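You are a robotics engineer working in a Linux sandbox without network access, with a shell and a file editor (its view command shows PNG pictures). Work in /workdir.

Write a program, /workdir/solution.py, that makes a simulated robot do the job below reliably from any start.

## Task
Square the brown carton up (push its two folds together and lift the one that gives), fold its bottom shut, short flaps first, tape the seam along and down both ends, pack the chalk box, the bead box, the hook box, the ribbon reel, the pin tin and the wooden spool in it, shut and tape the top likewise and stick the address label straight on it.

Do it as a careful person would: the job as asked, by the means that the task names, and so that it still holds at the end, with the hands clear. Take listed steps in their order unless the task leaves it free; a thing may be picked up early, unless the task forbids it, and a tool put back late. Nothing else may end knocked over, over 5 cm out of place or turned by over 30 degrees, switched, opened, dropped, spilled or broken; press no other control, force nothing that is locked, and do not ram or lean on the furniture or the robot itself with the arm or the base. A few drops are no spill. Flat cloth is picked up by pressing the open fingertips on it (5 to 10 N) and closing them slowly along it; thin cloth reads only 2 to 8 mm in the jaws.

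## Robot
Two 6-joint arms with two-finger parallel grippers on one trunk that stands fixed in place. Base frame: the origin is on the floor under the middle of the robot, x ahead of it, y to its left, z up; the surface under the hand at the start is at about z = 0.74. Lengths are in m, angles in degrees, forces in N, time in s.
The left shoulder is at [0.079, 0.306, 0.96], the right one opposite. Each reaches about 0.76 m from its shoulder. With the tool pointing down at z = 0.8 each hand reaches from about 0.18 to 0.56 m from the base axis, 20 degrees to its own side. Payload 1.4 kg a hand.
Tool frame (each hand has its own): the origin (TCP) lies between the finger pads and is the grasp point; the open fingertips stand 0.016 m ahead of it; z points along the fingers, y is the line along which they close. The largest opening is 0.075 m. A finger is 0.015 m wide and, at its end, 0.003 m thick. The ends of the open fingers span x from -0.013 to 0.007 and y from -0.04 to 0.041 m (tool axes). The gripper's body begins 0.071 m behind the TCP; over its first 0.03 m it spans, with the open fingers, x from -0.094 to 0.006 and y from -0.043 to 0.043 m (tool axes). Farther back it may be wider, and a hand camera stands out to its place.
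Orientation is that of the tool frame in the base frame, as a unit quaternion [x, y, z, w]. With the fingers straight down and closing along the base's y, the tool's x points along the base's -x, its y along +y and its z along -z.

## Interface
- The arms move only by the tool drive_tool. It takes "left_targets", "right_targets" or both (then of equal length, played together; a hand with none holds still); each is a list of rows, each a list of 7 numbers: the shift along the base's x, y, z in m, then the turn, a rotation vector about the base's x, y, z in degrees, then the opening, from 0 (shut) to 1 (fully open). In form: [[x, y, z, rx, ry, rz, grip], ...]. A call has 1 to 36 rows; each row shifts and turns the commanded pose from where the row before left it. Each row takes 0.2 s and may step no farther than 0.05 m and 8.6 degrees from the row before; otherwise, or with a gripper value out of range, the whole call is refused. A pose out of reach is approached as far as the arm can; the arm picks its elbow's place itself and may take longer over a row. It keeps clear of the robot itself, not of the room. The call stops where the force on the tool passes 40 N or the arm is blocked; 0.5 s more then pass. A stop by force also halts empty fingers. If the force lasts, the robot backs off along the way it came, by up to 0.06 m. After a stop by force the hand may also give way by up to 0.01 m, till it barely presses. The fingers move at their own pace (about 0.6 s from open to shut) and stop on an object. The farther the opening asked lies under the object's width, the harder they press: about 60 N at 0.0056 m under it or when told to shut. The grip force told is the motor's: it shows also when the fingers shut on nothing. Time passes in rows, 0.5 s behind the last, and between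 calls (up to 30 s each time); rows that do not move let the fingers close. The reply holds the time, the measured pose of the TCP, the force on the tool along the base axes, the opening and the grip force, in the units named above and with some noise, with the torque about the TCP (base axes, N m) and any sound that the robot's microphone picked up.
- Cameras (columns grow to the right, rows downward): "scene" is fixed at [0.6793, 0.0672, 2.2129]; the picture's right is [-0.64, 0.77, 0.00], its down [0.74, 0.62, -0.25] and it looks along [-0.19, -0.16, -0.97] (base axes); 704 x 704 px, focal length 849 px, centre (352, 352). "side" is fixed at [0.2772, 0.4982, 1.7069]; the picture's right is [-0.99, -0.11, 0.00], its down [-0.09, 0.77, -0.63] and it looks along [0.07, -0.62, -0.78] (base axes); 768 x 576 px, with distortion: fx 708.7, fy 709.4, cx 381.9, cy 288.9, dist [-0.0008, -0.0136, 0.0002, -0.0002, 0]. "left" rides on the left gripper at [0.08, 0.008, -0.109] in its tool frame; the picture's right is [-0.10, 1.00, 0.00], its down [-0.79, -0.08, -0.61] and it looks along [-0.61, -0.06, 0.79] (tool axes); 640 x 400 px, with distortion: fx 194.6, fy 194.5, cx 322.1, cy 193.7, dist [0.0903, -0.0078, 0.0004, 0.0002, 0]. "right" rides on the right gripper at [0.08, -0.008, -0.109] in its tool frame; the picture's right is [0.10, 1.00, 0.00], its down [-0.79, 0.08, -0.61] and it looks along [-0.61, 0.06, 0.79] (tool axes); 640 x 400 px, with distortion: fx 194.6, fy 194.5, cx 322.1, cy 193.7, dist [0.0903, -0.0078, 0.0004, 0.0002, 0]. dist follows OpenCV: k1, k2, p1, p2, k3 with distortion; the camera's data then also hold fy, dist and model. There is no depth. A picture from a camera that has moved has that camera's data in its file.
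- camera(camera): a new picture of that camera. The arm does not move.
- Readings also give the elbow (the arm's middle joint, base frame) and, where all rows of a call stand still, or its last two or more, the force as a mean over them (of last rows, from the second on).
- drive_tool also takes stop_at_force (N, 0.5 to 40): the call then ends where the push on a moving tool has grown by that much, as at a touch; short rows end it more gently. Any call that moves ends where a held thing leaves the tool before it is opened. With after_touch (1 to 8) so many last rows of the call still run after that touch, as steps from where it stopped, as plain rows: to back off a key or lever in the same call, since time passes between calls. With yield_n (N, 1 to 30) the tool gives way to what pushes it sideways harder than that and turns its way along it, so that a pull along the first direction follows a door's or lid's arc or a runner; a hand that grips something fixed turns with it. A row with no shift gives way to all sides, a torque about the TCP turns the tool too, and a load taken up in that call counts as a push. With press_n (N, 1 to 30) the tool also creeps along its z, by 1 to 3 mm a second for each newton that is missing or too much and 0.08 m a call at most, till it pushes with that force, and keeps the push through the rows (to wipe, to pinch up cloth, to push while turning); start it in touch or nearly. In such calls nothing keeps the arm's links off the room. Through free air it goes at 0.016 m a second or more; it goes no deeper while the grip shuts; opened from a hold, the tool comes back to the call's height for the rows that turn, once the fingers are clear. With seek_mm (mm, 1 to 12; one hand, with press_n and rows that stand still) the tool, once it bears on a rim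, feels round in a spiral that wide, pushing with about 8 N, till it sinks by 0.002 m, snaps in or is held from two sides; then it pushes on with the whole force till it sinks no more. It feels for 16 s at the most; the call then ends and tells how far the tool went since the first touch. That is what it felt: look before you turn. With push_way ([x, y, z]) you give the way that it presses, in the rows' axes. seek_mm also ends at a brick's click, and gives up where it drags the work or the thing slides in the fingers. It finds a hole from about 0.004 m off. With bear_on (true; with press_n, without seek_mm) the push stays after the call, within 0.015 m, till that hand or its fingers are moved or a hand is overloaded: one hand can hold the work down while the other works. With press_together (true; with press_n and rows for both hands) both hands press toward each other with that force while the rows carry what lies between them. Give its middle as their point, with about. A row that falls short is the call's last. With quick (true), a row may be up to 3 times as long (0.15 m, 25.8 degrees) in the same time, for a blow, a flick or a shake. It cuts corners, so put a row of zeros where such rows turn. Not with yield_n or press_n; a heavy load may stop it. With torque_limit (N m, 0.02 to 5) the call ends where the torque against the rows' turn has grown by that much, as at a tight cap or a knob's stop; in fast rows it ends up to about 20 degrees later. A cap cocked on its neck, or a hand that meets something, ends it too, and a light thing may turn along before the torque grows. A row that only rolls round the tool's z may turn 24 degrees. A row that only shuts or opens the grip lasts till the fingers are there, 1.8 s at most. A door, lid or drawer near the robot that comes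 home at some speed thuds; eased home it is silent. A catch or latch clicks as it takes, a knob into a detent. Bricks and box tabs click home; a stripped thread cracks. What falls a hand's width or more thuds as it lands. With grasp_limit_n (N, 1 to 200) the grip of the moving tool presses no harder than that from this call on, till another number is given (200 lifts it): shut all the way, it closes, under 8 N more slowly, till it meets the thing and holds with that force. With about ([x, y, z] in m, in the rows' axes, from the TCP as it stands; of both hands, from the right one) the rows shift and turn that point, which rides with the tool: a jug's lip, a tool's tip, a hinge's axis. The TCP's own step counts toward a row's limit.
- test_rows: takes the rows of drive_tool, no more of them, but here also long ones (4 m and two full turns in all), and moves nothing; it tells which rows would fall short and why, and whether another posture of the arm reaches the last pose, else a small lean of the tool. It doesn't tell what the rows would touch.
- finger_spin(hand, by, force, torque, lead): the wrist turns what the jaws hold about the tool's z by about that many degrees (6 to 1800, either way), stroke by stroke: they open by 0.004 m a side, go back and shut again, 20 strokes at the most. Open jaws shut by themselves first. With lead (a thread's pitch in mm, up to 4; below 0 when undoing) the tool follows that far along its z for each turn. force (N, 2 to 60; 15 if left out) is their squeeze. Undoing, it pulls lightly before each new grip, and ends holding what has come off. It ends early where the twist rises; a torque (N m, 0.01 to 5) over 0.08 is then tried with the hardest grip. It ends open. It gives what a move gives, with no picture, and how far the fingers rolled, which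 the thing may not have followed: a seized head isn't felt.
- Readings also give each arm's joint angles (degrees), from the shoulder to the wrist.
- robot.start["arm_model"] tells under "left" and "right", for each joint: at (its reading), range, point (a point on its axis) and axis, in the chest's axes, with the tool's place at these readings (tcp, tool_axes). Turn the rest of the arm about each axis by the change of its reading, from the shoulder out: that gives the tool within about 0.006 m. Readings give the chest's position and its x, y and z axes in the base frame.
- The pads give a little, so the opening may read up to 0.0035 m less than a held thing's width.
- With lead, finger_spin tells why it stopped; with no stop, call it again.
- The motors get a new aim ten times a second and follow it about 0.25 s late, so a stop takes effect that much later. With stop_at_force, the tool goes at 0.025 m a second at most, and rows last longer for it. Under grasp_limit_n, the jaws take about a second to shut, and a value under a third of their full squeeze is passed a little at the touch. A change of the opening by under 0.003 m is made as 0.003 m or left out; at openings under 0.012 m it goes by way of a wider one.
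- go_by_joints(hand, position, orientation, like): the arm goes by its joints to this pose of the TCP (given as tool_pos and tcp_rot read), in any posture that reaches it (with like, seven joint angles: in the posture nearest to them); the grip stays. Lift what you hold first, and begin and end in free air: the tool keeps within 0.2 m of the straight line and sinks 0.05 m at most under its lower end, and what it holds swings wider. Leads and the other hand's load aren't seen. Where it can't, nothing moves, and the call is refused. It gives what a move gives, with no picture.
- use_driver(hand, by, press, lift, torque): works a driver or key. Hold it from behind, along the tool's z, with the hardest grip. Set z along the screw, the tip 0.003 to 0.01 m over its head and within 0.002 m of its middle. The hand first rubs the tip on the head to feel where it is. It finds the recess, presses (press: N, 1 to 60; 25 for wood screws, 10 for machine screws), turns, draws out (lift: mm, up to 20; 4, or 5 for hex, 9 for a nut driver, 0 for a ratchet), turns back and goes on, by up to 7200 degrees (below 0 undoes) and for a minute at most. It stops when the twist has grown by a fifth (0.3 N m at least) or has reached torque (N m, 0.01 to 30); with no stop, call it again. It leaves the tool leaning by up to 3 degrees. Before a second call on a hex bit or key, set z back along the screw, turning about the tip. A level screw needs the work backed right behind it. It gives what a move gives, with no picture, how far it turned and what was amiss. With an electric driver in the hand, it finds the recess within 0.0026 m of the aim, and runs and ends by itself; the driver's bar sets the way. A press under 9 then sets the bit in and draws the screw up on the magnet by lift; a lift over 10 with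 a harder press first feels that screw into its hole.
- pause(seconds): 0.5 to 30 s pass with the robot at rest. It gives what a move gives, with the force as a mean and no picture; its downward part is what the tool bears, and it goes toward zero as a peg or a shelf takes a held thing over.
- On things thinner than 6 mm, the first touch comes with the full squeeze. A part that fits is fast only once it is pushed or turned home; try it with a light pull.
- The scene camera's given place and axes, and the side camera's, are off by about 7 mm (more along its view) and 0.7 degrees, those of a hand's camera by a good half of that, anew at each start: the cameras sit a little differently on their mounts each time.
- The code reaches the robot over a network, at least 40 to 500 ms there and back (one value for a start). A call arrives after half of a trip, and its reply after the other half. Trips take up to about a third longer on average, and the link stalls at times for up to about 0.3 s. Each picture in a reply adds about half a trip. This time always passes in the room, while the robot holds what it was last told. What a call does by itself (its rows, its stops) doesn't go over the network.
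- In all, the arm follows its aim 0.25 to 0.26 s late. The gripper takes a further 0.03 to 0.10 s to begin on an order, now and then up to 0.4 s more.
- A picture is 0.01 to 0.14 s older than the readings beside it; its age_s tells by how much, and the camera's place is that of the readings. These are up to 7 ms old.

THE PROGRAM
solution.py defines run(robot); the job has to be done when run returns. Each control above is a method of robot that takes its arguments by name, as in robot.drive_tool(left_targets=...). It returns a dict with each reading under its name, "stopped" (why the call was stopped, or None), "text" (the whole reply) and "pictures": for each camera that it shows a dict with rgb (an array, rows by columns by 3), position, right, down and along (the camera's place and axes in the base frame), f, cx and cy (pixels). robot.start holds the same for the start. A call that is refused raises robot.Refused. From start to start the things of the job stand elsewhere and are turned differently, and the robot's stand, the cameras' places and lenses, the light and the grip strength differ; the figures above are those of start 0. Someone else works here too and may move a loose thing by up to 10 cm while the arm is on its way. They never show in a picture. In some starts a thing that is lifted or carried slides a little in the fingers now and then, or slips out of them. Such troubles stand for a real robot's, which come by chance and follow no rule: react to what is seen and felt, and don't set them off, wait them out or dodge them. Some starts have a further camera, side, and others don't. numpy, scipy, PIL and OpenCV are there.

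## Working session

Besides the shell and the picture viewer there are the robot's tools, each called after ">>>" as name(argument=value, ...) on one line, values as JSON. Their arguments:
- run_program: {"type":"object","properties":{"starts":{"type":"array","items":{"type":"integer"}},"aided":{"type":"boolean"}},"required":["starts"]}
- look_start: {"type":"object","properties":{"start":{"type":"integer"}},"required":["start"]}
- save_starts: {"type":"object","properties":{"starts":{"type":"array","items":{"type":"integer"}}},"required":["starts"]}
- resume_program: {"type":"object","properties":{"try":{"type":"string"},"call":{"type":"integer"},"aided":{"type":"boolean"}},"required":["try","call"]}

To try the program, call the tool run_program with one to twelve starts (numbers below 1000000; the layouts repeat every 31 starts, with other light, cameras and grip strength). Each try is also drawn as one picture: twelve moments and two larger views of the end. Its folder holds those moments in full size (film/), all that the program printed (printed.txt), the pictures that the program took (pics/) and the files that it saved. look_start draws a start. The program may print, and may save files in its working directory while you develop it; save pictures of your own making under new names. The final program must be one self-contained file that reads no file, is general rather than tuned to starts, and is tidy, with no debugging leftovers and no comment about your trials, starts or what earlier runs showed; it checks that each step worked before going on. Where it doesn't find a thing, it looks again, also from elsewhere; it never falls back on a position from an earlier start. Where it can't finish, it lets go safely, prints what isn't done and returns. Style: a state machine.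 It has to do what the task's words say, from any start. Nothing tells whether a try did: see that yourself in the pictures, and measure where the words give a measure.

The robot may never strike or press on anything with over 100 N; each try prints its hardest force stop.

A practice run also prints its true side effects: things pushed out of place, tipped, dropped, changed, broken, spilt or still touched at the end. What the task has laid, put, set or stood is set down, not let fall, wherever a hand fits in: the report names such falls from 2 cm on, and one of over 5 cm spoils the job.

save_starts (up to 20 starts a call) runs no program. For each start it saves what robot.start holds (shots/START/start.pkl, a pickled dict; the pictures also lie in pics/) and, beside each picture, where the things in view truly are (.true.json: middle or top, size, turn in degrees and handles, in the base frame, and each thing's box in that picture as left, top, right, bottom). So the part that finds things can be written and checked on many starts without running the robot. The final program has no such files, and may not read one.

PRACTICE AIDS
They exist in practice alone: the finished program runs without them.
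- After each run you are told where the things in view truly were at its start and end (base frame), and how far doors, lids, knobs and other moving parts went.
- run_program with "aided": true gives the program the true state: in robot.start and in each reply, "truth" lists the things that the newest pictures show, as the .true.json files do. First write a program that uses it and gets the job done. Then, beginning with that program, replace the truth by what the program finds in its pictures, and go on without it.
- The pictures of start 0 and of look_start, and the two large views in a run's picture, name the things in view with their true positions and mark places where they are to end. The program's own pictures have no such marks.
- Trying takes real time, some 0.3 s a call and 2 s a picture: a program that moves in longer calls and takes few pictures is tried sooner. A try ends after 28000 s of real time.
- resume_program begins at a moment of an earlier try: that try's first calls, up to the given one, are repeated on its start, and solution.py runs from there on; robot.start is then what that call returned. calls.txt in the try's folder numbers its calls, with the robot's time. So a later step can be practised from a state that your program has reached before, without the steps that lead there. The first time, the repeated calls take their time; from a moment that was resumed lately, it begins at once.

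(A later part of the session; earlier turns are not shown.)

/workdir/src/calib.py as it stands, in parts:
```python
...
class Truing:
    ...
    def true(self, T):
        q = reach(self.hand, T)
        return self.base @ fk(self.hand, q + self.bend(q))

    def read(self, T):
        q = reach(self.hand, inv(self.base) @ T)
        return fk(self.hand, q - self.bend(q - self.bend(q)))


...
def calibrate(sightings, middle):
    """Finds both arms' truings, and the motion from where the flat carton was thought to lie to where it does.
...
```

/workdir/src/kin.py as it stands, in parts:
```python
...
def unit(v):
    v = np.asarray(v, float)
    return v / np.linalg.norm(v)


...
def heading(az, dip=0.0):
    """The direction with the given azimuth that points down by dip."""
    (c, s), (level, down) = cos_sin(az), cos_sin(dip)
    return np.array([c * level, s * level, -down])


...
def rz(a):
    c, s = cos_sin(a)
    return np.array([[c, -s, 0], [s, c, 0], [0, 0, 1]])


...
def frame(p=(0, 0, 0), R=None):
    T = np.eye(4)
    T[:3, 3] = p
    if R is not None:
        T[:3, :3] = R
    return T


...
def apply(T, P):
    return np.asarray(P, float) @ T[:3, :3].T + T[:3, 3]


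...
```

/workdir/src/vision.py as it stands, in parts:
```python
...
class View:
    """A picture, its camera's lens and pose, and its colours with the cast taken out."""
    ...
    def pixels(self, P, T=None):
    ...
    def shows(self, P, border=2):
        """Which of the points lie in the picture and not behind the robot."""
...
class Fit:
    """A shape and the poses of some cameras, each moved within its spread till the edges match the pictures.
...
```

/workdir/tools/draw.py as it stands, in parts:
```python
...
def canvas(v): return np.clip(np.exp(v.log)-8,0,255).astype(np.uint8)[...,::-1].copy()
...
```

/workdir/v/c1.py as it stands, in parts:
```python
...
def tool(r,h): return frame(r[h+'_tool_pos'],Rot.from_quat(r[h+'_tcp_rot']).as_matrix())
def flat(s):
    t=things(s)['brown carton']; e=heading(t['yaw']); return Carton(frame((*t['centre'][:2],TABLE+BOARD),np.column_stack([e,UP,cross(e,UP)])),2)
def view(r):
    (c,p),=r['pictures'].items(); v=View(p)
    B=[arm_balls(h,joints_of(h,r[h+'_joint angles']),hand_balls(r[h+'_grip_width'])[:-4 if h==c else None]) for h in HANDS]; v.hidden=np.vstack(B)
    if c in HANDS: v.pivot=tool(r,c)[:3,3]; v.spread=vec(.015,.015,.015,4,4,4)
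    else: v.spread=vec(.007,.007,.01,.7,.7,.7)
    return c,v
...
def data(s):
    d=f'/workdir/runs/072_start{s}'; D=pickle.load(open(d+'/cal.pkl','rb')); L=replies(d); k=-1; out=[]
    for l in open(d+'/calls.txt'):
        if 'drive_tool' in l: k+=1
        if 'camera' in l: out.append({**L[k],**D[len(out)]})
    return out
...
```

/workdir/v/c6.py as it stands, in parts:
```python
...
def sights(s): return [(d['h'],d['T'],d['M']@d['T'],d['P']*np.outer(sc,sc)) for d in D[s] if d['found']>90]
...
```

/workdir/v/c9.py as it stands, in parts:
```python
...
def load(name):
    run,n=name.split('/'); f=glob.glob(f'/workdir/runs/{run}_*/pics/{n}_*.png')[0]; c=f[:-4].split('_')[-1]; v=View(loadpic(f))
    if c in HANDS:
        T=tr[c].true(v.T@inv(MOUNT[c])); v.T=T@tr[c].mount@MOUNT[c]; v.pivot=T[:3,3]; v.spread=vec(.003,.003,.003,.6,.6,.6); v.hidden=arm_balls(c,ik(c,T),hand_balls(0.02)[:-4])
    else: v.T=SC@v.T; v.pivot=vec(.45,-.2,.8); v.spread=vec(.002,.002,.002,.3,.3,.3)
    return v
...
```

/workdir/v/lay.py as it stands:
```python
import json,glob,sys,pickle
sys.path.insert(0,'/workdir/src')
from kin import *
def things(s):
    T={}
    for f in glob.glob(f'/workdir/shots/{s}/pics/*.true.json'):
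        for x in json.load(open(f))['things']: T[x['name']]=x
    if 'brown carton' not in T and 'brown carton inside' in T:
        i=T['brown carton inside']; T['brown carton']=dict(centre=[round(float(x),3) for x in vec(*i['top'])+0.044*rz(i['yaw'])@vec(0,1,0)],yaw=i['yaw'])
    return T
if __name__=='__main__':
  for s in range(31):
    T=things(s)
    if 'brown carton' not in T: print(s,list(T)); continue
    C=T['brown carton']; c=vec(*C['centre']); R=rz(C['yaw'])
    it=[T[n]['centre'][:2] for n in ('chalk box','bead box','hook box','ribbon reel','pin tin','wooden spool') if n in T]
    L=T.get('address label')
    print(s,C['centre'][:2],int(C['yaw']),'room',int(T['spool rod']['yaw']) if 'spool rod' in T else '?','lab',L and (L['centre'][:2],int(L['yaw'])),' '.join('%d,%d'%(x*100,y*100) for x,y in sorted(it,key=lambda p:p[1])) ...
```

```bash
cd /workdir && cat src/dev0.py && cat tools/dry.py tools/ortho.py tools/draw.py tools/lc.sh; ls shots/0 shots/0/pics; python3 -c "
import json
print(json.dumps(json.load(open('shots/0/pics/000_scene.true.json')))[:3500])"; df -h . | tail -1
```

```text
from kin import *
import json
class Bot:
    def __init__(s, robot):
        s.r=robot; s.last=robot.start
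        if 'left_tool_pos' not in s.last: s.last=robot.pause(seconds=0.5)
        s.cmd={h:s.pose(h) for h in HANDS}
        s.grip={h:min(1,max(0,s.last[h+'_grip_width']/0.075)) for h in HANDS}
        s.n=0
    def pose(s,h): return frame(s.last[h+'_tool_pos'],Rot.from_quat(s.last[h+'_tcp_rot']).as_matrix())
    def q(s,h): return joints_of(h,s.last[h+'_joint angles'])
    def play(s,paths,grips=None,**kw):
        n=max(len(p) for p in paths.values())
        rows={}
        for h,p in paths.items():
            p=list(p)+[p[-1]]*(n-len(p)); prev=s.cmd[h]; rows[h]=[]
            g=(grips or {}).get(h,s.grip[h]); s.grip[h]=g
            for T in p:
                rows[h].append([*map(float,T[:3,3]-prev[:3,3]),*map(float,rotvec(T[:3,:3]@prev[:3,:3].T)),float(g)]); prev=T
        for i in range(0,n,36):
            r=s.r.drive_tool(**{h+'_targets':rows[h][i:i+36] for h in rows},**kw); s.last=r
            open('log.txt','a').write(r['text']+'\n\n')
            short=[l for l in r['text'].split('\n') if 'out of reach' in l]
            if short: raise RuntimeError(short)
            if r['stopped']:
                print('STOP',r['stopped'][:28],r['stopped'][33:60] if 'changed' not in r['stopped'] else '',end=' ')
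                for h in rows: s.cmd[h]=s.pose(h)
                return False
        for h,p in paths.items(): s.cmd[h]=p[-1]
        return True
    def line(s,A,B,v=0.03,w=7):
        d,a=gap(A,B); n=max(1,int(math.ceil(max(d/v,a/w)-1e-6)))
        return [blend(A,B,(i+1)/n) for i in range(n)]
    def jline(s,h,A,B,v=0.035,w=7):
        qa,qb=ik(h,A),ik(h,B); n=1
        while True:
            P=[fk(h,qa+(qb-qa)*i/n) for i in range(n+1)]
            if all(gap(a,b)[0]<=v and gap(a,b)[1]<=w for a,b in zip(P,P[1:])): return P[1:]
            n+=1
    def go(s,h,T,v=0.03,w=7,grip=None,**kw):
        m=margin(h,T)
        if m<0: raise RuntimeError(('MARGIN',h,m,ik(h,T)))
        return s.play({h:s.line(s.cmd[h],T,v,w)},{h:grip} if grip is not None else None,**kw)
    def jgo(s,h,T,grip=None,**kw):
        m=margin(h,T)
        if m<0: raise RuntimeError(('MARGIN',h,m,ik(h,T)))
        return s.play({h:s.jline(h,s.cmd[h],T)},{h:grip} if grip is not None else None,**kw)
    def set(s,h,g,**kw): return s.play({h:[s.cmd[h]]},{h:g},**kw)
    def pic(s,c):
        r=s.r.camera(camera=c); s.truth=r.get('truth'); return r['pictures'][c]
    def show(s,tag='',hands=HANDS):
        for h in hands:
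            e=s.pose(h)[:3,3]-s.cmd[h][:3,3]
            print(tag,h,'t',s.last['time_s'],'p',np.round(s.pose(h)[:3,3],4),'err mm',np.round(e*1000,1),'deg',np.round(rotvec(s.pose(h)[:3,:3]@s.cmd[h][:3,:3].T),1),'F',s.last[h+'_force'],'T',s.last[h+'_torque'],'w',s.last[h+'_grip_width'],'q',np.round(s.q(h)))
CAM={'left':(vec(0.08,0.008,-0.109),vec(-0.10,1,0),vec(-0.61,-0.06,0.79)),'right':(vec(0.08,-0.008,-0.109),vec(0.10,1,0),vec(-0.61,0.06,0.79))}
def look(h,target,eye,tilt=0,rolls=range(-180,180,10)):
    """tool pose with camera at eye, target seen 'tilt' degrees above picture centre"""
    p,r,a=CAM[h]; Rc=axes(a,r)
    d=unit(np.asarray(target)-eye); best=None
    y0=unit(np.cross(d,[0.3,0.1,1]))
    for ro in rolls:
        R=axes(d,turn(d,ro)@y0)@ry(-tilt)@Rc.T
        T=frame(eye-R@p,R); m=min(margin(h,T),15)
        ch=chain(h,ik(h,T)) if m>-80 else None
        if ch is None: continue
        sc=m+100*min(T[2,3],0.86)*3
        if best is None or sc>best[0]: best=(sc,T,m)
    return best[1],best[2]
def truth(b,pat='carton'):
    for t in b.truth or []:
        if pat in t['name']:
            print('   ',t['name'].replace('brown carton','C'),t.get('centre',t.get('top')),t.get('now',''),t.get('yaw',''),t.get('tilt',''),end=';')
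    print()

def best(h,p,z,y):
    return max((frame(p,axes(z,s*y)) for s in (1,-1)),key=lambda T:margin(h,T))
def servo(b,h,T,n=3):
    for i in range(n):
        b.go(h,shifted(b.cmd[h],T[:3,3]-b.pose(h)[:3,3]))
def up(h,T,a=12):
    q=ik(h,T).copy(); q[1]-=a; return fk(h,q)
def brief(b,h,tag=''):
    print(tag,h[0],np.round(b.pose(h)[:3,3],4),np.round(b.pose(h)[:3,2],2),b.last[h+'_force'],end=' ')
TIP=vec(0,0,0.016)
def tipped(p,R): return frame(np.asarray(p)-R@TIP,R)

def walls(b):
    print(' | '.join(t['name'].replace('brown carton','C').replace(' flap','').replace('bottom','b').replace('top','t')+' '+str(t.get('now',''))+(' %s y%s t%s'%(t['centre'],t.get('yaw'),t.get('tilt')) if t['name']=='brown carton' else '') for t in b.truth or [] if 'carton' in t['name'] and 'inside' not in t['name']))
def aim(az,pitch): return rz(az)@vec(math.cos(math.radians(pitch)),0,-math.sin(math.radians(pitch)))
def lowfinger(h,p,z,w=0.075):
    """pose with fingers closing in the vertical plane, the lower fingertip at p"""
    c=[]
    for s in (1,-1):
        R=axes(z,s*UP); c.append(frame(p-R@vec(0,-s*(w/2+0.0015),0.016),R))
    return max(c,key=lambda T:margin(h,T))
def touch(b,h,d=None,f=4):
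    b.go(h,shifted(b.cmd[h],-0.05*UP if d is None else d),v=0.003,stop_at_force=f); brief(b,h,'touch'); print(); return b.pose(h)
def mv(b,h,d,v=0.005,**kw):
    b.go(h,shifted(b.cmd[h],d),v=v,**kw); brief(b,h); print()
def carton(b,cam='scene'):
    b.pic(cam); t=[t for t in b.truth if t['name']=='brown carton'][0]
    e=rz(t['yaw'])@vec(1,0,0); return vec(*t['centre'][:2],0.74),e,np.cross(UP,e)
def tiptool(h,p,z,y): return best(h,np.asarray(p)-0.016*unit(z),z,y)
def arc(B,e,th,r=0.15): return B+r*(math.cos(math.radians(th))*e+math.sin(math.radians(th))*UP)
def gun_pose(p,s,beta):
    u=-(s*math.cos(math.radians(beta))+UP*math.sin(math.radians(beta))); v=-s*math.sin(math.radians(beta))+UP*math.cos(math.radians(beta))
    return frame(p,np.column_stack([u,v,np.cross(u,v)]))
def gun_grasp(tau,u=0.04):
    t=math.radians(tau); return frame((u-0.231,0.035,0),axes(vec(math.sin(t),0,-math.cos(t)),vec(0,1,0)))
# dry.py RUN [n-th reply from the end]: runs solution.py on an ideal fake robot starting from the poses in RUN/log.txt
import sys,re,os,runpy,json,glob
sys.path.insert(0,'/workdir/src')
from kin import *
from body import *
txt=open(glob.glob('/workdir/runs/%s*/log.txt'%sys.argv[1])[0]).read()
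k=-int(sys.argv[2]) if len(sys.argv)>2 else -1
def get(key): return json.loads(re.findall(r'^%s: (.*)$'%key,txt,re.M)[k])
class Fake:
    class Refused(Exception): pass
    def __init__(s):
        s.T={h:frame(get(h+'_tool_pos'),Rot.from_quat(get(h+'_tcp_rot')).as_matrix()) for h in HANDS}
        s.w={h:get(h+'_grip_width') for h in HANDS}; s.n=0; s.t=0; s.start=s.reply()
    def reply(s):
        r={'stopped':None,'text':'','time_s':s.t,'pictures':{}}
        for h in HANDS:
            q=ik(h,s.T[h]); g=-SIDE[h]
            r.update({h+'_tool_pos':list(s.T[h][:3,3]),h+'_tcp_rot':list(Rot.from_matrix(s.T[h][:3,:3]).as_quat()),h+'_grip_width':round(s.w[h],4),h+'_force':[0,0,0],h+'_torque':[0,0,0],h+'_grasp_force':0,
                h+'_joint angles':[g*q[0],q[1],0,q[2],q[3],90-g*q[4],g*q[5]]})
        return r
    def pause(s,seconds): return s.reply()
    def camera(s,camera): return {'pictures':{camera:None},'truth':[]}
    def drive_tool(s,**kw):
        s.n+=1; worst=99; n=max(len(kw.get(h+'_targets',[])) for h in HANDS); s.t+=0.2*n+0.7
        if 'stop_at_force' in kw: n=(n+1)//2
        for i in range(n):
            for h in HANDS:
                if h+'_targets' not in kw: continue
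                r=kw[h+'_targets'][i]
                assert np.linalg.norm(r[:3])<=0.05 and np.linalg.norm(r[3:6])<=8.6,('row too long',r)
                s.T[h]=frame(s.T[h][:3,3]+r[:3],Rot.from_rotvec(np.radians(r[3:6])).as_matrix()@s.T[h][:3,:3]); s.w[h]=r[6]*0.075
                m=margin(h,s.T[h]); assert m>0,('margin',s.n,h,m,ik(h,s.T[h]))
            b={h:arm_balls(h,ik(h,s.T[h]),hand_balls(s.w[h])) for h in HANDS}
            worst=min(worst,*[margin(h,s.T[h]) for h in HANDS],1000*arms_gap(*b.values()),*[1000*self_gap(x) for x in b.values()])
        if worst<8: print('DRY: call',s.n,'tight',round(worst),file=sys.stderr)
        r=s.reply()
        if 'stop_at_force' in kw: r['stopped']='touch'
        return r
os.chdir('/workdir/v'); sys.stdout=open('/dev/null','w')
f=Fake(); runpy.run_path('/workdir/solution.py')['run'](f); print('DRY ok',f.n,'calls',round(f.t),'s',file=sys.stderr)
import pickle, numpy as np, cv2, sys, json
sys.path.insert(0,'/workdir/tools')
from mont import mont
def project(pic,P):
    P=np.asarray(P,float); d=P-np.asarray(pic['position'])
    z=d@np.asarray(pic['along']); x=d@np.asarray(pic['right'])/z; y=d@np.asarray(pic['down'])/z
    if 'dist' in pic:
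        k1,k2,p1,p2,k3=pic['dist']; r2=x*x+y*y; f=1+k1*r2+k2*r2*r2+k3*r2**3
        x,y=x*f+2*p1*x*y+p2*(r2+2*x*x), y*f+p1*(r2+2*y*y)+2*p2*x*y
        bad=(r2>6)|(z<=0.005); x=np.where(bad,1e3,x)
    return np.stack([pic['cx']+pic['f']*x,pic['cy']+pic.get('fy',pic['f'])*y],-1)
def ortho(pic,z=0.74,x=(0.1,1.0),y=(-0.85,0.5),res=0.002):
    xs=np.arange(x[1],x[0],-res); ys=np.arange(y[1],y[0],-res)
    X,Y=np.meshgrid(xs,ys,indexing='ij')
    uv=project(pic,np.stack([X,Y,np.full_like(X,z)],-1)).astype(np.float32)
    return cv2.remap(pic['rgb'],uv[...,0]-0.5,uv[...,1]-0.5,cv2.INTER_CUBIC)
def loadpic(path):
    p=json.load(open(path.replace('.png','.json'))); p['rgb']=cv2.imread(path)[...,::-1].copy()
    for k in ('position','right','down','along'): p[k]=np.array(p[k])
    return p
if __name__=='__main__':
    ims=[];lab=[]
    for s in map(int,sys.argv[2:]):
        st=pickle.load(open(f'shots/{s}/start.pkl','rb'))
        o=ortho(st['pictures']['scene'],res=0.0025)[...,::-1].copy()
        for yy in (0.306,-0.306,0):
            cv2.circle(o,(int((0.5-yy)/0.0025),int((1.0-0.1)/0.0025)-3),4,(0,255,0),-1)
        for xx in (0.3,0.5,0.7): cv2.line(o,(0,int((1-xx)/0.0025)),(12,int((1-xx)/0.0025)),(0,255,0),1)
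        ims.append(o); lab.append(s)
    cv2.imwrite(sys.argv[1],mont(ims,3,1,lab))
import sys; sys.path.insert(0,'/workdir/src'); sys.path.insert(0,'/workdir/tools')
from vision import *
from mont import mont
def canvas(v): return np.clip(np.exp(v.log)-8,0,255).astype(np.uint8)[...,::-1].copy()
def draw(im,v,shape,move=None,col=(0,255,0),k=1):
    v=copy.copy(v)
    if move is not None: v.T=move@v.T; v.hidden=np.column_stack([apply(move,v.hidden[:,:3]),v.hidden[:,3]])
    o=Outline(v,shape.blocks(),5.0)
    for p,fr in zip(o.uv,o.kind): cv2.circle(im,tuple(np.rint(((p+0.5)*k-0.5)*4).astype(int).tolist()),4,col if fr==0 or col[2] else [0,(255,255,0),(0,255,255),(255,80,0)][fr],-1,cv2.LINE_AA,2)
    return im
#!/bin/bash
# cropped montage of the last run's pictures: lc.sh cols scale box [grep pattern] [tail n]
cd /workdir; o=${O:-v/a.png}; rm -f $o; d=${D:-$(ls -d runs/* | sort -V | tail -1)}; echo $d
python3 tools/crop.py $o $1 $2 $3 $(ls $d/pics/*.png | sort -V | grep -v /000_ | grep -E "${4:-.}" | tail -${5:-100})
shots/0:
pics
start.pkl

shots/0/pics:
000_left.json
000_left.png
000_left.true.json
000_right.json
000_right.png
000_right.true.json
000_scene.json
000_scene.png
000_scene.true.json
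000_side.json
000_side.png
000_side.true.json
{"time_s": 0.0, "things": [{"name": "brown carton", "centre": [0.423, -0.264, 0.742], "size": [0.22, 0.101, 0.004], "yaw": -107.0, "tilt": 0, "foot_top_z": [0.74, 0.743], "box": [260, 335, 354, 405]}, {"name": "chalk box", "centre": [0.294, -0.007, 0.752], "size": [0.056, 0.044, 0.024], "yaw": 137.0, "tilt": 0, "foot_top_z": [0.74, 0.764], "box": [436, 359, 473, 389]}, {"name": "brown carton inside", "top": [0.38, -0.251, 0.818], "size": [0.208, 0.138], "yaw": -107.0}, {"name": "bead box", "centre": [0.376, -0.071, 0.757], "size": [0.05, 0.036, 0.034], "yaw": 95.0, "tilt": 0, "foot_top_z": [0.74, 0.774], "box": [379, 367, 415, 403]}, {"name": "hook box", "centre": [0.298, 0.081, 0.75], "size": [0.058, 0.038, 0.02], "yaw": -151.0, "tilt": 0, "foot_top_z": [0.74, 0.76], "box": [479, 388, 507, 426]}, {"name": "ribbon reel", "centre": [0.388, 0.104, 0.754], "size": [0.052, 0.052, 0.028], "yaw": 149.0, "tilt": 0, "foot_top_z": [0.74, 0.768], "box": [456, 438, 488, 471]}, {"name": "pin tin", "centre": [0.472, 0.024, 0.753], "size": [0.046, 0.046, 0.026], "yaw": 16.0, "tilt": 0, "foot_top_z": [0.74, 0.766], "box": [391, 448, 418, 477]}, {"name": "wooden spool", "centre": [0.301, -0.103, 0.76], "size": [0.036, 0.036, 0.041], "yaw": 169.0, "tilt": 0, "foot_top_z": [0.74, 0.781], "box": [399, 328, 421, 354]}, {"name": "address label", "centre": [0.65, -0.001, 0.815], "size": [0.076, 0.114, 0.0], "yaw": -119.0, "tilt": 0, "foot_top_z": [0.814, 0.816], "box": [284, 498, 367, 569]}, {"name": "cone holder", "centre": [0.348, 0.375, 0.757], "size": [0.029, 0.027, 0.034], "yaw": -97.0, "tilt": 0, "foot_top_z": [0.74, 0.774], "box": [603, 532, 625, 550]}, {"name": "brown carton left bottom flap", "centre": [0.352, -0.205, 0.748], "handles": [[0.316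, -0.22, 0.749]], "moves": "turns", "axis": [-0.29, -0.96, 0.03], "pivot": [0.388, -0.217, 0.748], "now": 0.0, "shut_open": [90.0, 0.0], "box": [309, 301, 387, 373]}, {"name": "brown carton front bottom flap", "centre": [0.338, -0.238, 0.742], "handles": [[0.32, -0.195, 0.742]], "moves": "turns", "axis": [0.29, 0.96, 0.0], "pivot": [0.375, -0.249, 0.742], "now": 0.0, "shut_open": [90.0, 0.0], "box": [315, 301, 388, 371]}, {"name": "cone holder", "centre": [0.341, 0.316, 0.757], "size": [0.029, 0.027, 0.034], "yaw": -97.0, "tilt": 0, "foot_top_z": [0.74, 0.774], "box": [577, 506, 598, 523]}, {"name": "felt pad", "centre": [0.357, 0.451, 0.744], "size": [0.052, 0.049, 0.008], "yaw": -97.0, "tilt": 0, "foot_top_z": [0.74, 0.748], "box": [630, 559, 663, 591]}, {"name": "brown carton left wall", "centre": [0.433, -0.23, 0.748], "moves": "turns", "axis": [-0.96, 0.29, 0.0], "pivot": [0.411, -0.302, 0.749], "now": 2.0, "shut_open": [90.0, 0.0], "box": [262, 309, 353, 404]}, {"name": "cone holder", "centre": [0.334, 0.256, 0.757], "size": [0.029, 0.027, 0.034], "yaw": -97.0, "tilt": 0, "foot_top_z": [0.74, 0.774], "box": [552, 480, 571, 497]}]}
/dev/vda        252G  2.2G   80G   3% /
```

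View /workdir/start0/pics/000_scene.png

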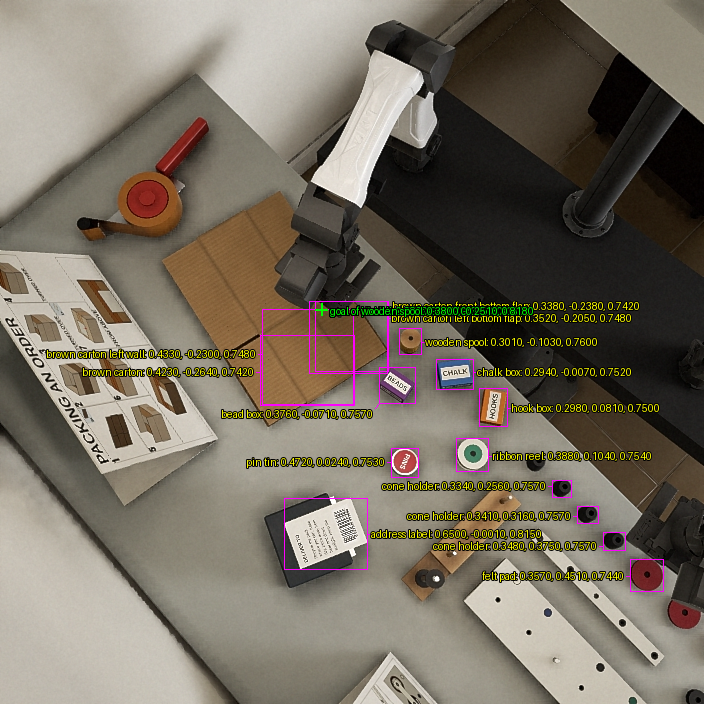

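```bash
cd /workdir && cat v/r1.py v/c1.py v/c6.py v/c9.py tools/mont.py
```

```text
import sys,pickle; sys.path.insert(0,'/workdir/tools')
from draw import *
from lay import things
import json,glob
names=set()
ims=[];lab=[]
for s in range(31):
    T=things(s); names|=set(T)
    st=pickle.load(open(f'/workdir/shots/{s}/start.pkl','rb')); v=View(st['pictures']['scene'])
    yaw=T['spool rod']['yaw']+90 if 'spool rod' in T else 0
    X,Y=np.meshgrid(np.arange(1.0,0.1,-0.003),np.arange(0.55,-0.85,-0.003),indexing='ij')
    uv=v.pixels(np.stack([X,Y,0*X+TABLE],-1)); im=v.read(canvas(v),uv)
    for p in ((0.46,-0.2),(0.12,0.3),(0.12,-0.3)): cv2.circle(im,(int((0.55-p[1])/0.003),int((1-p[0])/0.003)),4,(0,255,0),-1)
    ims.append(im); lab.append('%d %d'%(s,yaw))
cv2.imwrite('/workdir/v/a.png',mont([ims[i] for i in (0,1,2,5,7,8,9,10,11,12,13,15,17,18,19,20,25,27,28,30)],4,1,[lab[i] for i in (0,1,2,5,7,8,9,10,11,12,13,15,17,18,19,20,25,27,28,30)]))
print([n for n in names if 'carton' not in n])
for s in range(31):
    T=things(s)
    for n in T:
        if n in names and 'carton' not in n: names.discard(n); print(n,{k:v for k,v in T[n].items() if k not in('name','box','box_px')})
import sys,pickle,time; sys.path.insert(0,'/workdir/tools'); sys.path.insert(0,'/workdir/v')
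from draw import *
from lay import things
def tool(r,h): return frame(r[h+'_tool_pos'],Rot.from_quat(r[h+'_tcp_rot']).as_matrix())
def flat(s):
    t=things(s)['brown carton']; e=heading(t['yaw']); return Carton(frame((*t['centre'][:2],TABLE+BOARD),np.column_stack([e,UP,cross(e,UP)])),2)
def view(r):
    (c,p),=r['pictures'].items(); v=View(p)
    B=[arm_balls(h,joints_of(h,r[h+'_joint angles']),hand_balls(r[h+'_grip_width'])[:-4 if h==c else None]) for h in HANDS]; v.hidden=np.vstack(B)
    if c in HANDS: v.pivot=tool(r,c)[:3,3]; v.spread=vec(.015,.015,.015,4,4,4)
    else: v.spread=vec(.007,.007,.01,.7,.7,.7)
    return c,v
def replies(d):
    f=open(d+'/log.pkl','rb'); L=[]
    try:
        while 1: L.append(pickle.load(f)[0])
    except EOFError: return L
def data(s):
    d=f'/workdir/runs/072_start{s}'; D=pickle.load(open(d+'/cal.pkl','rb')); L=replies(d); k=-1; out=[]
    for l in open(d+'/calls.txt'):
        if 'drive_tool' in l: k+=1
        if 'camera' in l: out.append({**L[k],**D[len(out)]})
    return out
if __name__=='__main__':
  out={}
  for s in (16,3,21,8):
    D=data(s); C=flat(s); ims=[]; out[s]=[]
    for i,r in enumerate(D):
        c,v=view(r); t=time.time(); F=Fit(C,np.full(11,1e-6),[v]); M=F.moves[0]
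        p=v.pivot if c in HANDS else C.middle
        if s==16: print(i,c,np.round((apply(M,p)-p)*1000,1),np.round(rotvec(M[:3,:3]),1),'sup %.2f n %d strain %.0f t %.2f'%(F.support,F.found,F.strain,time.time()-t),np.round(joints_of(c,r[c+'_joint angles'])) if c in HANDS else '')
        if i%3==0: ims.append(draw(draw(canvas(v),v,C,col=(0,0,255)),v,C,M)[-400 if c in HANDS else 150:][:400,:640])
        if c in HANDS: out[s].append(dict(h=c,q=joints_of(c,r[c+'_joint angles']),T=tool(r,c),cam=v.T,M=M,sup=F.support,found=F.found,P=F.P[-6:,-6:],x=F.x[-6:],F=r[c+'_force'],tq=r[c+'_torque']))
    cv2.imwrite(f'/workdir/v/a{s}.png',mont(ims[:12],3,1))
  pickle.dump(out,open('/workdir/v/c1.pkl','wb'))
import sys,pickle,time; sys.path.insert(0,'/workdir/src')
from calib import *
from c1 import flat
np.set_printoptions(precision=2,suppress=True,linewidth=200)
D=pickle.load(open('/workdir/v/c1.pkl','rb')); sc=vec(.015,.015,.015,4,4,4)
def sights(s): return [(d['h'],d['T'],d['M']@d['T'],d['P']*np.outer(sc,sc)) for d in D[s] if d['found']>90]
if __name__=='__main__':
  for n in (3,5,8,13):
    E=[]
    for s in D:
        S=sights(s); U=[]
        for h in HANDS:
            u=[]
            for x in S:
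                if x[0]==h and (not u or gap(u[-1][1],x[1])[0]>0.02): u.append(x)
            U+=u[:n]
        t=time.time(); tr,slide,m=calibrate(U,flat(s).middle)
        if n==8: print(s,twist(slide,flat(s).middle)*(1e3,1e3,1e3,1,1,1),np.round(m),round(time.time()-t,2),gap(tr['left'].true(tr['left'].read(S[-1][1])),S[-1][1]))
        E+=[twist(tr[h].true(r)@tr[h].mount@inv(slide@T),T[:3,3]) for h,r,T,_ in S if n==13 or not any(gap(r,u[1])[0]<0.02 for u in U)]
    print(n,np.sqrt(np.mean(np.square(E),0))*(1e3,1e3,1e3,1,1,1))
from c6 import *
from c1 import data,tool
from draw import *
from ortho import loadpic
import glob
tr,slide,m=calibrate(sights(16),flat(16).middle); R=data(16)
MOUNT={h:inv(tool(R[i],h))@View(R[i]['pictures'][h]).T for h,i in (('right',1),('left',2))}
v=View(R[0]['pictures']['scene']); v.spread=vec(.007,.007,.01,.7,.7,.7); SC=slide@Fit(flat(16),np.full(11,1e-6),[v]).moves[0]
def load(name):
    run,n=name.split('/'); f=glob.glob(f'/workdir/runs/{run}_*/pics/{n}_*.png')[0]; c=f[:-4].split('_')[-1]; v=View(loadpic(f))
    if c in HANDS:
        T=tr[c].true(v.T@inv(MOUNT[c])); v.T=T@tr[c].mount@MOUNT[c]; v.pivot=T[:3,3]; v.spread=vec(.003,.003,.003,.6,.6,.6); v.hidden=arm_balls(c,ik(c,T),hand_balls(0.02)[:-4])
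    else: v.T=SC@v.T; v.pivot=vec(.45,-.2,.8); v.spread=vec(.002,.002,.002,.3,.3,.3)
    return v
def stand(x,y,yaw,skew=90,**fl): return Carton(frame((x,y,0.866),rz(yaw))@frame((0,BOARD/2,0)),skew,fl)
CASES=[('048/205',stand(.348,-.166,-67,87.4,L=82,R=92)),('048/215',stand(.348,-.166,-67,87.4,L=82,R=92)),('048/228',stand(.365,-.174,-62,90,F=37,L=85,R=92)),('048/240',stand(.4,-.168,-59,87.4,F=28,N=38,L=88,R=92)),
 ('054/292',stand(.408,-.196,-57,88,F=42,N=36,L=88,R=92)),('054/297',stand(.406,-.201,-57,88,F=65,N=67,L=88,R=92)),('054/303',stand(.412,-.208,-57,88,F=88,N=90,L=90,R=92)),('054/305',stand(.412,-.208,-57,88,F=88,N=90,L=90,R=92)),
 ('069/443',stand(.403,-.254,-45,88,F=90,N=90,L=90,R=90)),('069/452',stand(.403,-.254,-45,88,F=90,N=90,L=90,R=90))][1:]
if __name__=='__main__':
  rng=np.random.default_rng(0); ims=[]
  sp=vec(.012,.012,.001,.5,.5,4,3,8,8,10,10)
  for name,C in CASES:
    v=load(name); E=[]; t=time.time()
    for k in range(8):
        G=C.nudged(rng.normal(size=11)*sp); F=Fit(G,sp,[v]); S=F.shape
        E.append([*(apply(inv(slide),S.middle)-C.middle)[:2]*1000,S.yaw-C.yaw,S.skew-C.skew,*[S.flaps[k]-C.flaps[k] for k in SIDES],F.support])
    E=np.array(E); print(name,'med',np.round(np.median(E,0),1),'maxdev',np.round(np.abs(E-np.median(E,0)).max(0),1),'sp',np.round(F.spread[[0,1,5,6,7,8,9,10]]*(1e3,1e3,1,1,1,1,1,1),1),round((time.time()-t)/8,2))
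    im=draw(draw(canvas(v),v,G,col=(0,0,255)),v,S,F.moves[0]); ims.append(im if im.shape[0]==400 else cv2.resize(im[170:370,160:480],None,fx=2,fy=2))
  cv2.imwrite('/workdir/v/a.png',mont(ims,3,1))
import sys, cv2, numpy as np
def mont(imgs, cols, scale=1.0, labels=None):
    ims=[cv2.resize(i,None,fx=scale,fy=scale,interpolation=cv2.INTER_AREA if scale<1 else cv2.INTER_CUBIC) for i in imgs]
    h=max(i.shape[0] for i in ims); w=max(i.shape[1] for i in ims)
    rows=(len(ims)+cols-1)//cols
    out=np.zeros((rows*h,cols*w,3),np.uint8)
    for k,i in enumerate(ims):
        r,c=divmod(k,cols); out[r*h:r*h+i.shape[0],c*w:c*w+i.shape[1]]=i
        if labels: cv2.putText(out,str(labels[k]),(c*w+4,r*h+16),0,0.5,(0,255,255),1)
    return out
if __name__=='__main__':
    out=sys.argv[1]; cols=int(sys.argv[2]); sc=float(sys.argv[3]); fs=sys.argv[4:]
    cv2.imwrite(out,mont([cv2.imread(f) for f in fs],cols,sc,[f[-28:] for f in fs]))
```

```bash
cd /workdir/v && cat > d1.py <<'E'
import sys,pickle; sys.path.insert(0,'/workdir/tools')
from draw import *
from lay import things
N=('chalk box','bead box','hook box','ribbon reel','pin tin','wooden spool')
rows=[]; stat={n:[] for n in N}
for n in N:
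    ims=[]
    for s in range(0,31,2):
        T=things(s); st=pickle.load(open(f'/workdir/shots/{s}/start.pkl','rb')); v=View(st['pictures']['scene'])
        if n not in T: ims.append(np.zeros((90,90,3),np.uint8)); continue
        t=T[n]; X,Y=np.meshgrid(np.arange(-45,45)*.001,np.arange(-45,45)*.001)
        P=apply(frame((*t['centre'][:2],t['foot_top_z'][1]),rz(t['yaw'])),np.stack([X,-Y,0*X],-1))
        ims.append(v.read(canvas(v),v.pixels(P)))
    rows.append(np.hstack(ims))
cv2.imwrite('a.png',np.vstack(rows))
E
python3 d1.py
```

```text
(no output)
```

View /workdir/v/a.png

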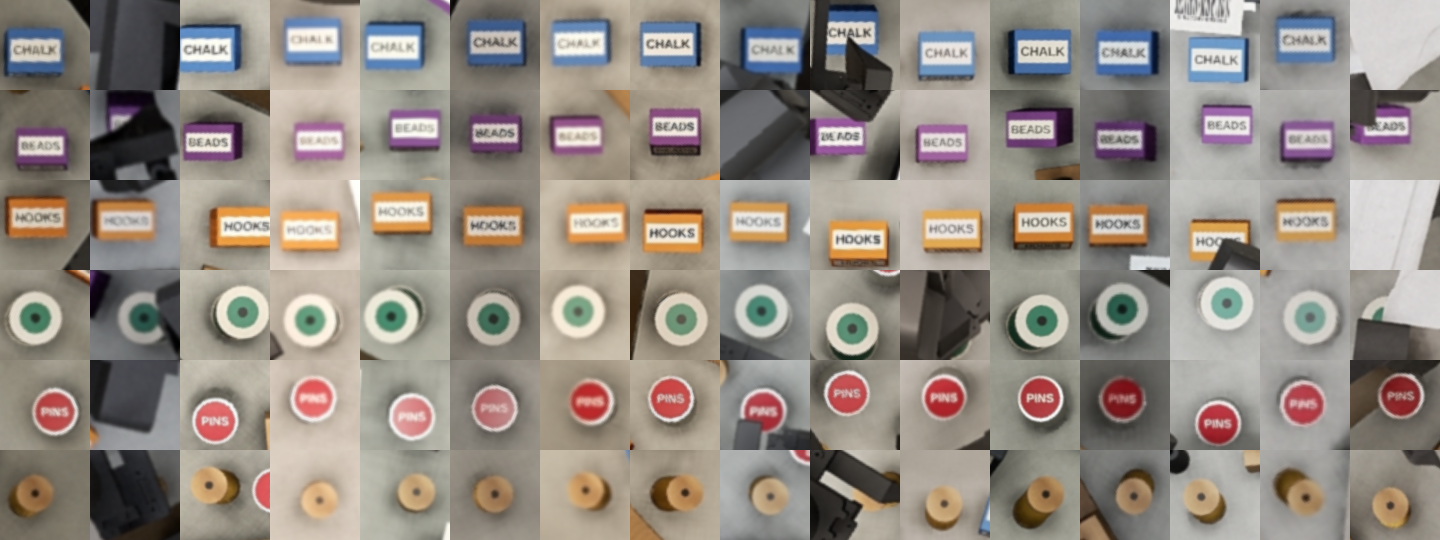

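```bash
cd /workdir/v && cat > d2.py <<'E'
import sys,pickle,json,glob; sys.path.insert(0,'/workdir/tools')
from draw import *
from lay import things
from c1 import flat,view
def alls(s):
    out={}
    for f in glob.glob(f'/workdir/shots/{s}/pics/*.true.json'):
        for x in json.load(open(f))['things']:
            if 'centre' in x: out[(x['name'],tuple(x['centre']))]=x
    return list(out.values())
if __name__=='__main__':
  for s in range(31):
    A=alls(s); print(s,[(x['name'][:7],x['centre'][:2],x.get('yaw')) for x in A if x['name'] in('spool rod',) or 'gun' in x['name'] or 'mast' in x['name']])
  print({x['name'] for s in range(31) for x in alls(s) if 'carton' not in x['name']})
E
python3 d2.py; grep -h -i "gun" ../runs/072*/*.txt | head
```

```text
0 []
1 []
2 [('spool r', [0.439, 0.307], -85.0), ('spool r', [0.481, 0.311], -85.0)]
3 [('spool r', [0.45, 0.365], -91.0)]
4 []
5 []
6 []
7 [('spool r', [0.391, 0.322], -90.0)]
8 []
9 []
10 []
11 []
12 []
13 [('spool r', [0.424, 0.354], -94.0), ('spool r', [0.466, 0.351], -94.0), ('spool r', [0.508, 0.348], -94.0)]
14 []
15 []
16 [('spool r', [0.377, 0.305], -86.0), ('spool r', [0.418, 0.308], -86.0)]
17 []
18 [('spool r', [0.415, 0.336], -90.0), ('spool r', [0.457, 0.335], -90.0), ('spool r', [0.499, 0.335], -90.0), ('spool r', [0.541, 0.335], -90.0)]
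19 [('spool r', [0.362, 0.3], -87.0)]
20 [('spool r', [0.377, 0.197], -93.0), ('spool r', [0.419, 0.195], -93.0), ('spool r', [0.461, 0.193], -93.0)]
21 []
22 []
23 [('spool r', [0.391, 0.258], -93.0)]
24 [('spool r', [0.476, 0.32], -94.0), ('spool r', [0.518, 0.317], -94.0)]
25 []
26 [('spool r', [0.491, 0.322], -92.0), ('spool r', [0.533, 0.32], -92.0)]
27 []
28 []
29 []
30 [('spool r', [0.336, 0.39], -86.0), ('spool r', [0.378, 0.393], -86.0), ('spool r', [0.42, 0.396], -86.0), ('spool r', [0.462, 0.398], -86.0)]
{'address label', 'pin tin', 'rod block', 'thread guide bar', 'wooden spool', 'chalk box', 'hook box', 'cone holder', 'ribbon reel', 'label feeder', 'bead box', 'spool rod', 'felt pad'}
```

```bash
cd /workdir/v && cat > d3.py <<'E'
from c6 import *
from c1 import data,tool,view
from draw import *
def calibrated(s):
    tr,slide,m=calibrate(sights(s),flat(s).middle); R=data(s); V=[]; T={}
    for r in R:
        c,v=view(r); T.update({t['name']:t for t in r['truth']})
        if c in HANDS:
            Tt=tr[c].true(tool(r,c)); M=inv(slide)@Tt@tr[c].mount@inv(tool(r,c))
        else: M=Fit(flat(s),np.full(11,1e-6),[v]).moves[0]
        v.T=M@v.T
        if c in HANDS: v.hidden=np.column_stack([apply(M,v.hidden[:,:3]),v.hidden[:,3]])
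        v.name=c; V.append(v)
    return V,T
if __name__=='__main__':
  rows=[]
  for s in (16,3,21,8):
    V,T=calibrated(s); g=[t for n,t in T.items() if 'gun' in n]; print(s,g, T.get('label feeder'),T.get('address label'))
    ims=[]
    if g:
        g=g[0]; F=frame((*g['centre'][:2],0.79),rz(g['yaw']))@frame((-0.0937,-0.0165,0))
        X,Y=np.meshgrid(np.arange(-100,280)*.001,np.arange(-110,110)*.001); P=apply(F,np.stack([X,-Y,0*X],-1))
        best=sorted(V[1:],key=lambda v:-v.shows(P[::20,::20].reshape(-1,3)).mean()-0.5*unit(v.T[:3,3]-g['centre'])[2])
        ims+=[v.read(canvas(v),v.pixels(P)) for v in [V[0]]+best[:1]]
    else: ims+=[np.zeros((220,380,3),np.uint8)]*2
    g=T['address label']; F=frame(g['centre'],rz(g['yaw']))
    X,Y=np.meshgrid(np.arange(-110,110)*.001,np.arange(-110,110)*.001); P=apply(F,np.stack([X,-Y,0*X],-1))
    best=sorted(V[1:],key=lambda v:-v.shows(P[::20,::20].reshape(-1,3)).mean()-0.5*unit(v.T[:3,3]-g['centre'])[2])
    ims+=[v.read(canvas(v),v.pixels(P)) for v in [V[0]]+best[:2]]
    rows.append(np.hstack(ims))
  cv2.imwrite('a.png',np.vstack(rows))
E
python3 d3.py
```

```text
16 [] {'name': 'label feeder', 'centre': [0.62, 0.142, 0.777], 'size': [0.12, 0.118, 0.075], 'yaw': -86.0, 'tilt': 0, 'foot_top_z': [0.74, 0.815]} {'name': 'address label', 'centre': [0.594, 0.14, 0.815], 'size': [0.076, 0.114, 0.0], 'yaw': -86.0, 'tilt': 0, 'foot_top_z': [0.814, 0.816]}
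3 [{'name': 'red tape gun', 'centre': [0.48, -0.467, 0.769], 'size': [0.307, 0.125, 0.058], 'yaw': 9.0, 'tilt': 0, 'foot_top_z': [0.74, 0.798], 'handles': [[0.39, -0.498, 0.769]]}] {'name': 'label feeder', 'centre': [0.677, 0.179, 0.777], 'size': [0.12, 0.118, 0.075], 'yaw': -91.0, 'tilt': 0, 'foot_top_z': [0.74, 0.815]} {'name': 'address label', 'centre': [0.651, 0.18, 0.815], 'size': [0.076, 0.114, 0.0], 'yaw': -91.0, 'tilt': 0, 'foot_top_z': [0.814, 0.816]}
21 [] {'name': 'label feeder', 'centre': [0.706, 0.1, 0.777], 'size': [0.12, 0.118, 0.075], 'yaw': -77.0, 'tilt': 0, 'foot_top_z': [0.74, 0.815]} {'name': 'address label', 'centre': [0.681, 0.094, 0.815], 'size': [0.076, 0.114, 0.0], 'yaw': -77.0, 'tilt': 0, 'foot_top_z': [0.814, 0.816]}
8 [] {'name': 'label feeder', 'centre': [0.746, 0.036, 0.777], 'size': [0.12, 0.118, 0.075], 'yaw': -102.0, 'tilt': 0, 'foot_top_z': [0.74, 0.815]} {'name': 'address label', 'centre': [0.72, 0.041, 0.815], 'size': [0.076, 0.114, 0.0], 'yaw': -102.0, 'tilt': 0, 'foot_top_z': [0.814, 0.816]}
```

View /workdir/v/a.png

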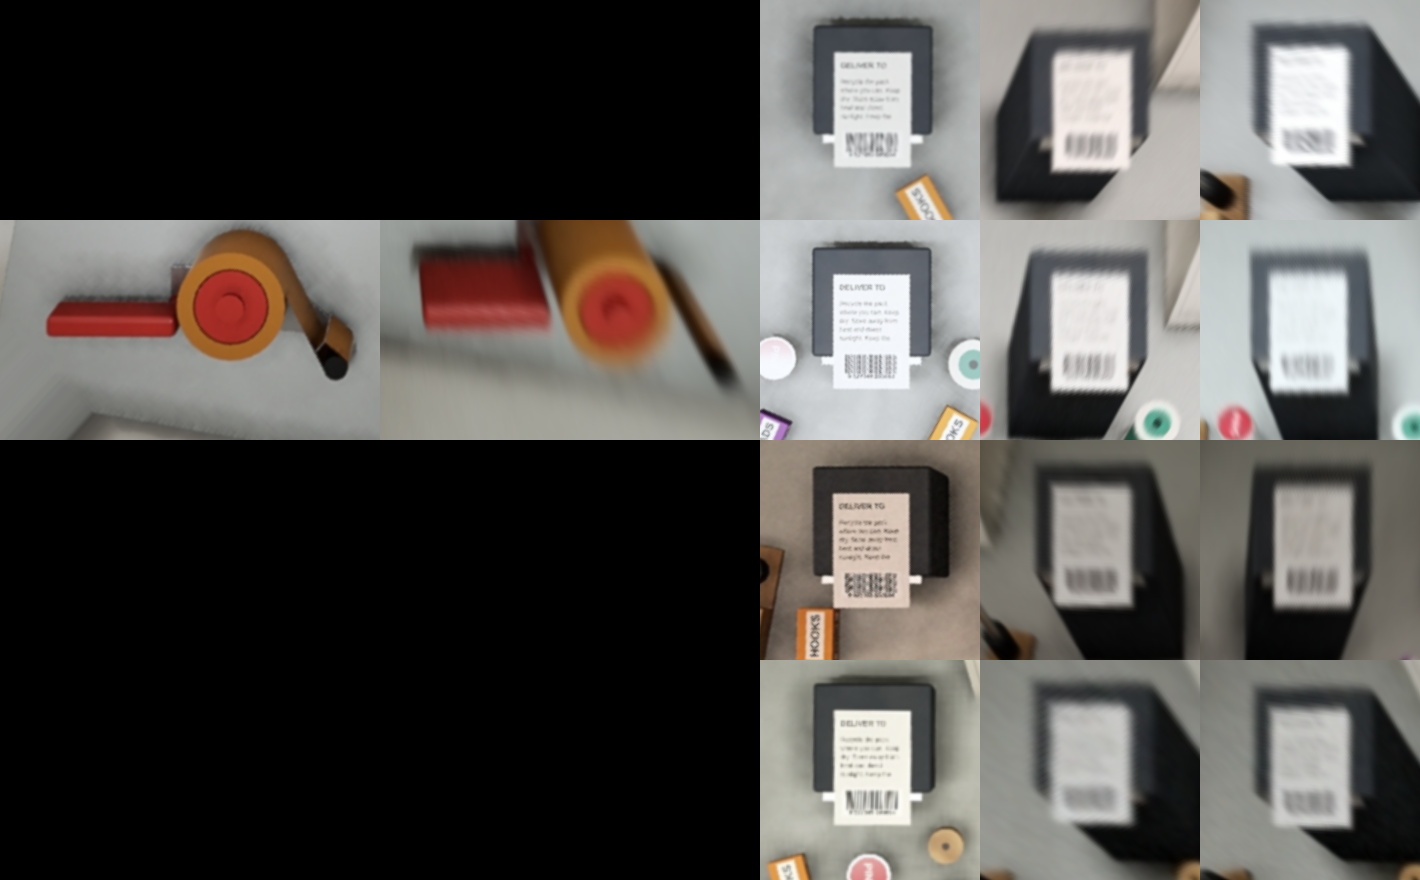

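```bash
cd /workdir/v && cat > d4.py <<'E'
from c1 import *
from lay import things
np.set_printoptions(precision=2,suppress=True,linewidth=200)
def scene(s):
    st=pickle.load(open(f'/workdir/shots/{s}/start.pkl','rb')); c,v=view({**st,'pictures':{'scene':st['pictures']['scene']}})
    F=Fit(flat(s),np.full(11,1e-6),[v]); v.T=F.moves[0]@v.T; return v
if __name__=='__main__':
  R={'chalk box':dict(rim=[(x,y) for x in(-.02,0,.02) for y in(-.017,.017)],mid=[(x,y) for x in np.linspace(-.02,.02,9) for y in(-.008,-.003,0,.003,.008)]),
   'bead box':dict(rim=[(x,y) for x in(-.02,0,.02) for y in(-.014,.014)]),'hook box':dict(rim=[(x,y) for x in(-.02,0,.02) for y in(-.015,.015)]),
   'ribbon reel':dict(rim=[.02*heading(a)[:2] for a in range(0,360,40)],hub=[.009*heading(a)[:2] for a in range(0,360,40)]),
   'pin tin':dict(rim=[.0215*heading(a)[:2] for a in range(0,360,40)],hub=[.014*heading(a)[:2] for a in range(0,360,40)]),
   'wooden spool':dict(top=[.011*heading(a)[:2] for a in range(0,360,40)],hole=[(0,0)]),
   'address label':dict(w=[(x,y) for x in(-.03,0,.03) for y in(-.01,.01,.03)],d=[(x,y) for x in(-.05,.05) for y in(0,.03,.06)]),
   'brown carton':dict(c=[(x,y) for x in(0,.1,.2) for y in(-.1,0,.1)])}
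  S={}
  for s in range(31):
    v=scene(s); T=things(s)
    for n in R:
        if n not in T: continue
        t=T[n]; F=frame((*t['centre'][:2],t.get('foot_top_z',(0,.747))[1]),rz(t['yaw']))
        for k,p in R[n].items():
            P=apply(F,np.c_[p,np.zeros(len(p))])
            if v.shows(P).all(): S.setdefault((n,k),[]).append([v.read(m,v.pixels(P)[None]).mean() for m in(v.light,v.warm,v.green)])
  for k,x in S.items(): print(k,len(x),np.median(x,0),np.percentile(x,5,0),np.percentile(x,95,0))
E
python3 d4.py
```

```text
('chalk box', 'rim') 25 [-0.21 -0.77 -0.01] [-0.41 -0.9  -0.03] [-0.09 -0.61  0.04]
('chalk box', 'mid') 26 [ 0.19 -0.03 -0.01] [ 0.12 -0.11 -0.02] [0.31 0.03 0.  ]
('bead box', 'rim') 27 [-0.32 -0.11 -0.45] [-0.55 -0.15 -0.59] [-0.15 -0.08 -0.35]
('hook box', 'rim') 30 [-0.19  0.95  0.13] [-0.32  0.74  0.07] [-0.09  1.13  0.2 ]
('ribbon reel', 'rim') 26 [ 0.29  0.   -0.  ] [ 0.21 -0.05 -0.02] [0.4  0.03 0.01]
('ribbon reel', 'hub') 26 [-0.31 -0.35  0.28] [-0.48 -0.46  0.16] [-0.01 -0.21  0.41]
('pin tin', 'rim') 27 [ 0.11  0.09 -0.06] [-0.21 -0.03 -0.13] [ 0.29  0.24 -0.02]
('pin tin', 'hub') 28 [-0.41  0.73 -0.49] [-0.9   0.16 -0.69] [ 0.11  1.09 -0.13]
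('wooden spool', 'top') 28 [-0.09  0.46  0.04] [-0.23  0.32  0.02] [0.01 0.64 0.06]
('wooden spool', 'hole') 28 [-0.79  0.36 -0.  ] [-1.38  0.17 -0.02] [-0.3   0.81  0.06]
('address label', 'w') 30 [ 0.31 -0.02 -0.01] [ 0.22 -0.07 -0.02] [ 0.38  0.02 -0.  ]
('address label', 'd') 29 [-0.8  -0.12 -0.02] [-0.93 -0.18 -0.03] [-0.58 -0.08 -0.01]
('brown carton', 'c') 11 [-0.37  0.59  0.06] [-0.53  0.51  0.04] [-0.27  0.62  0.07]
```

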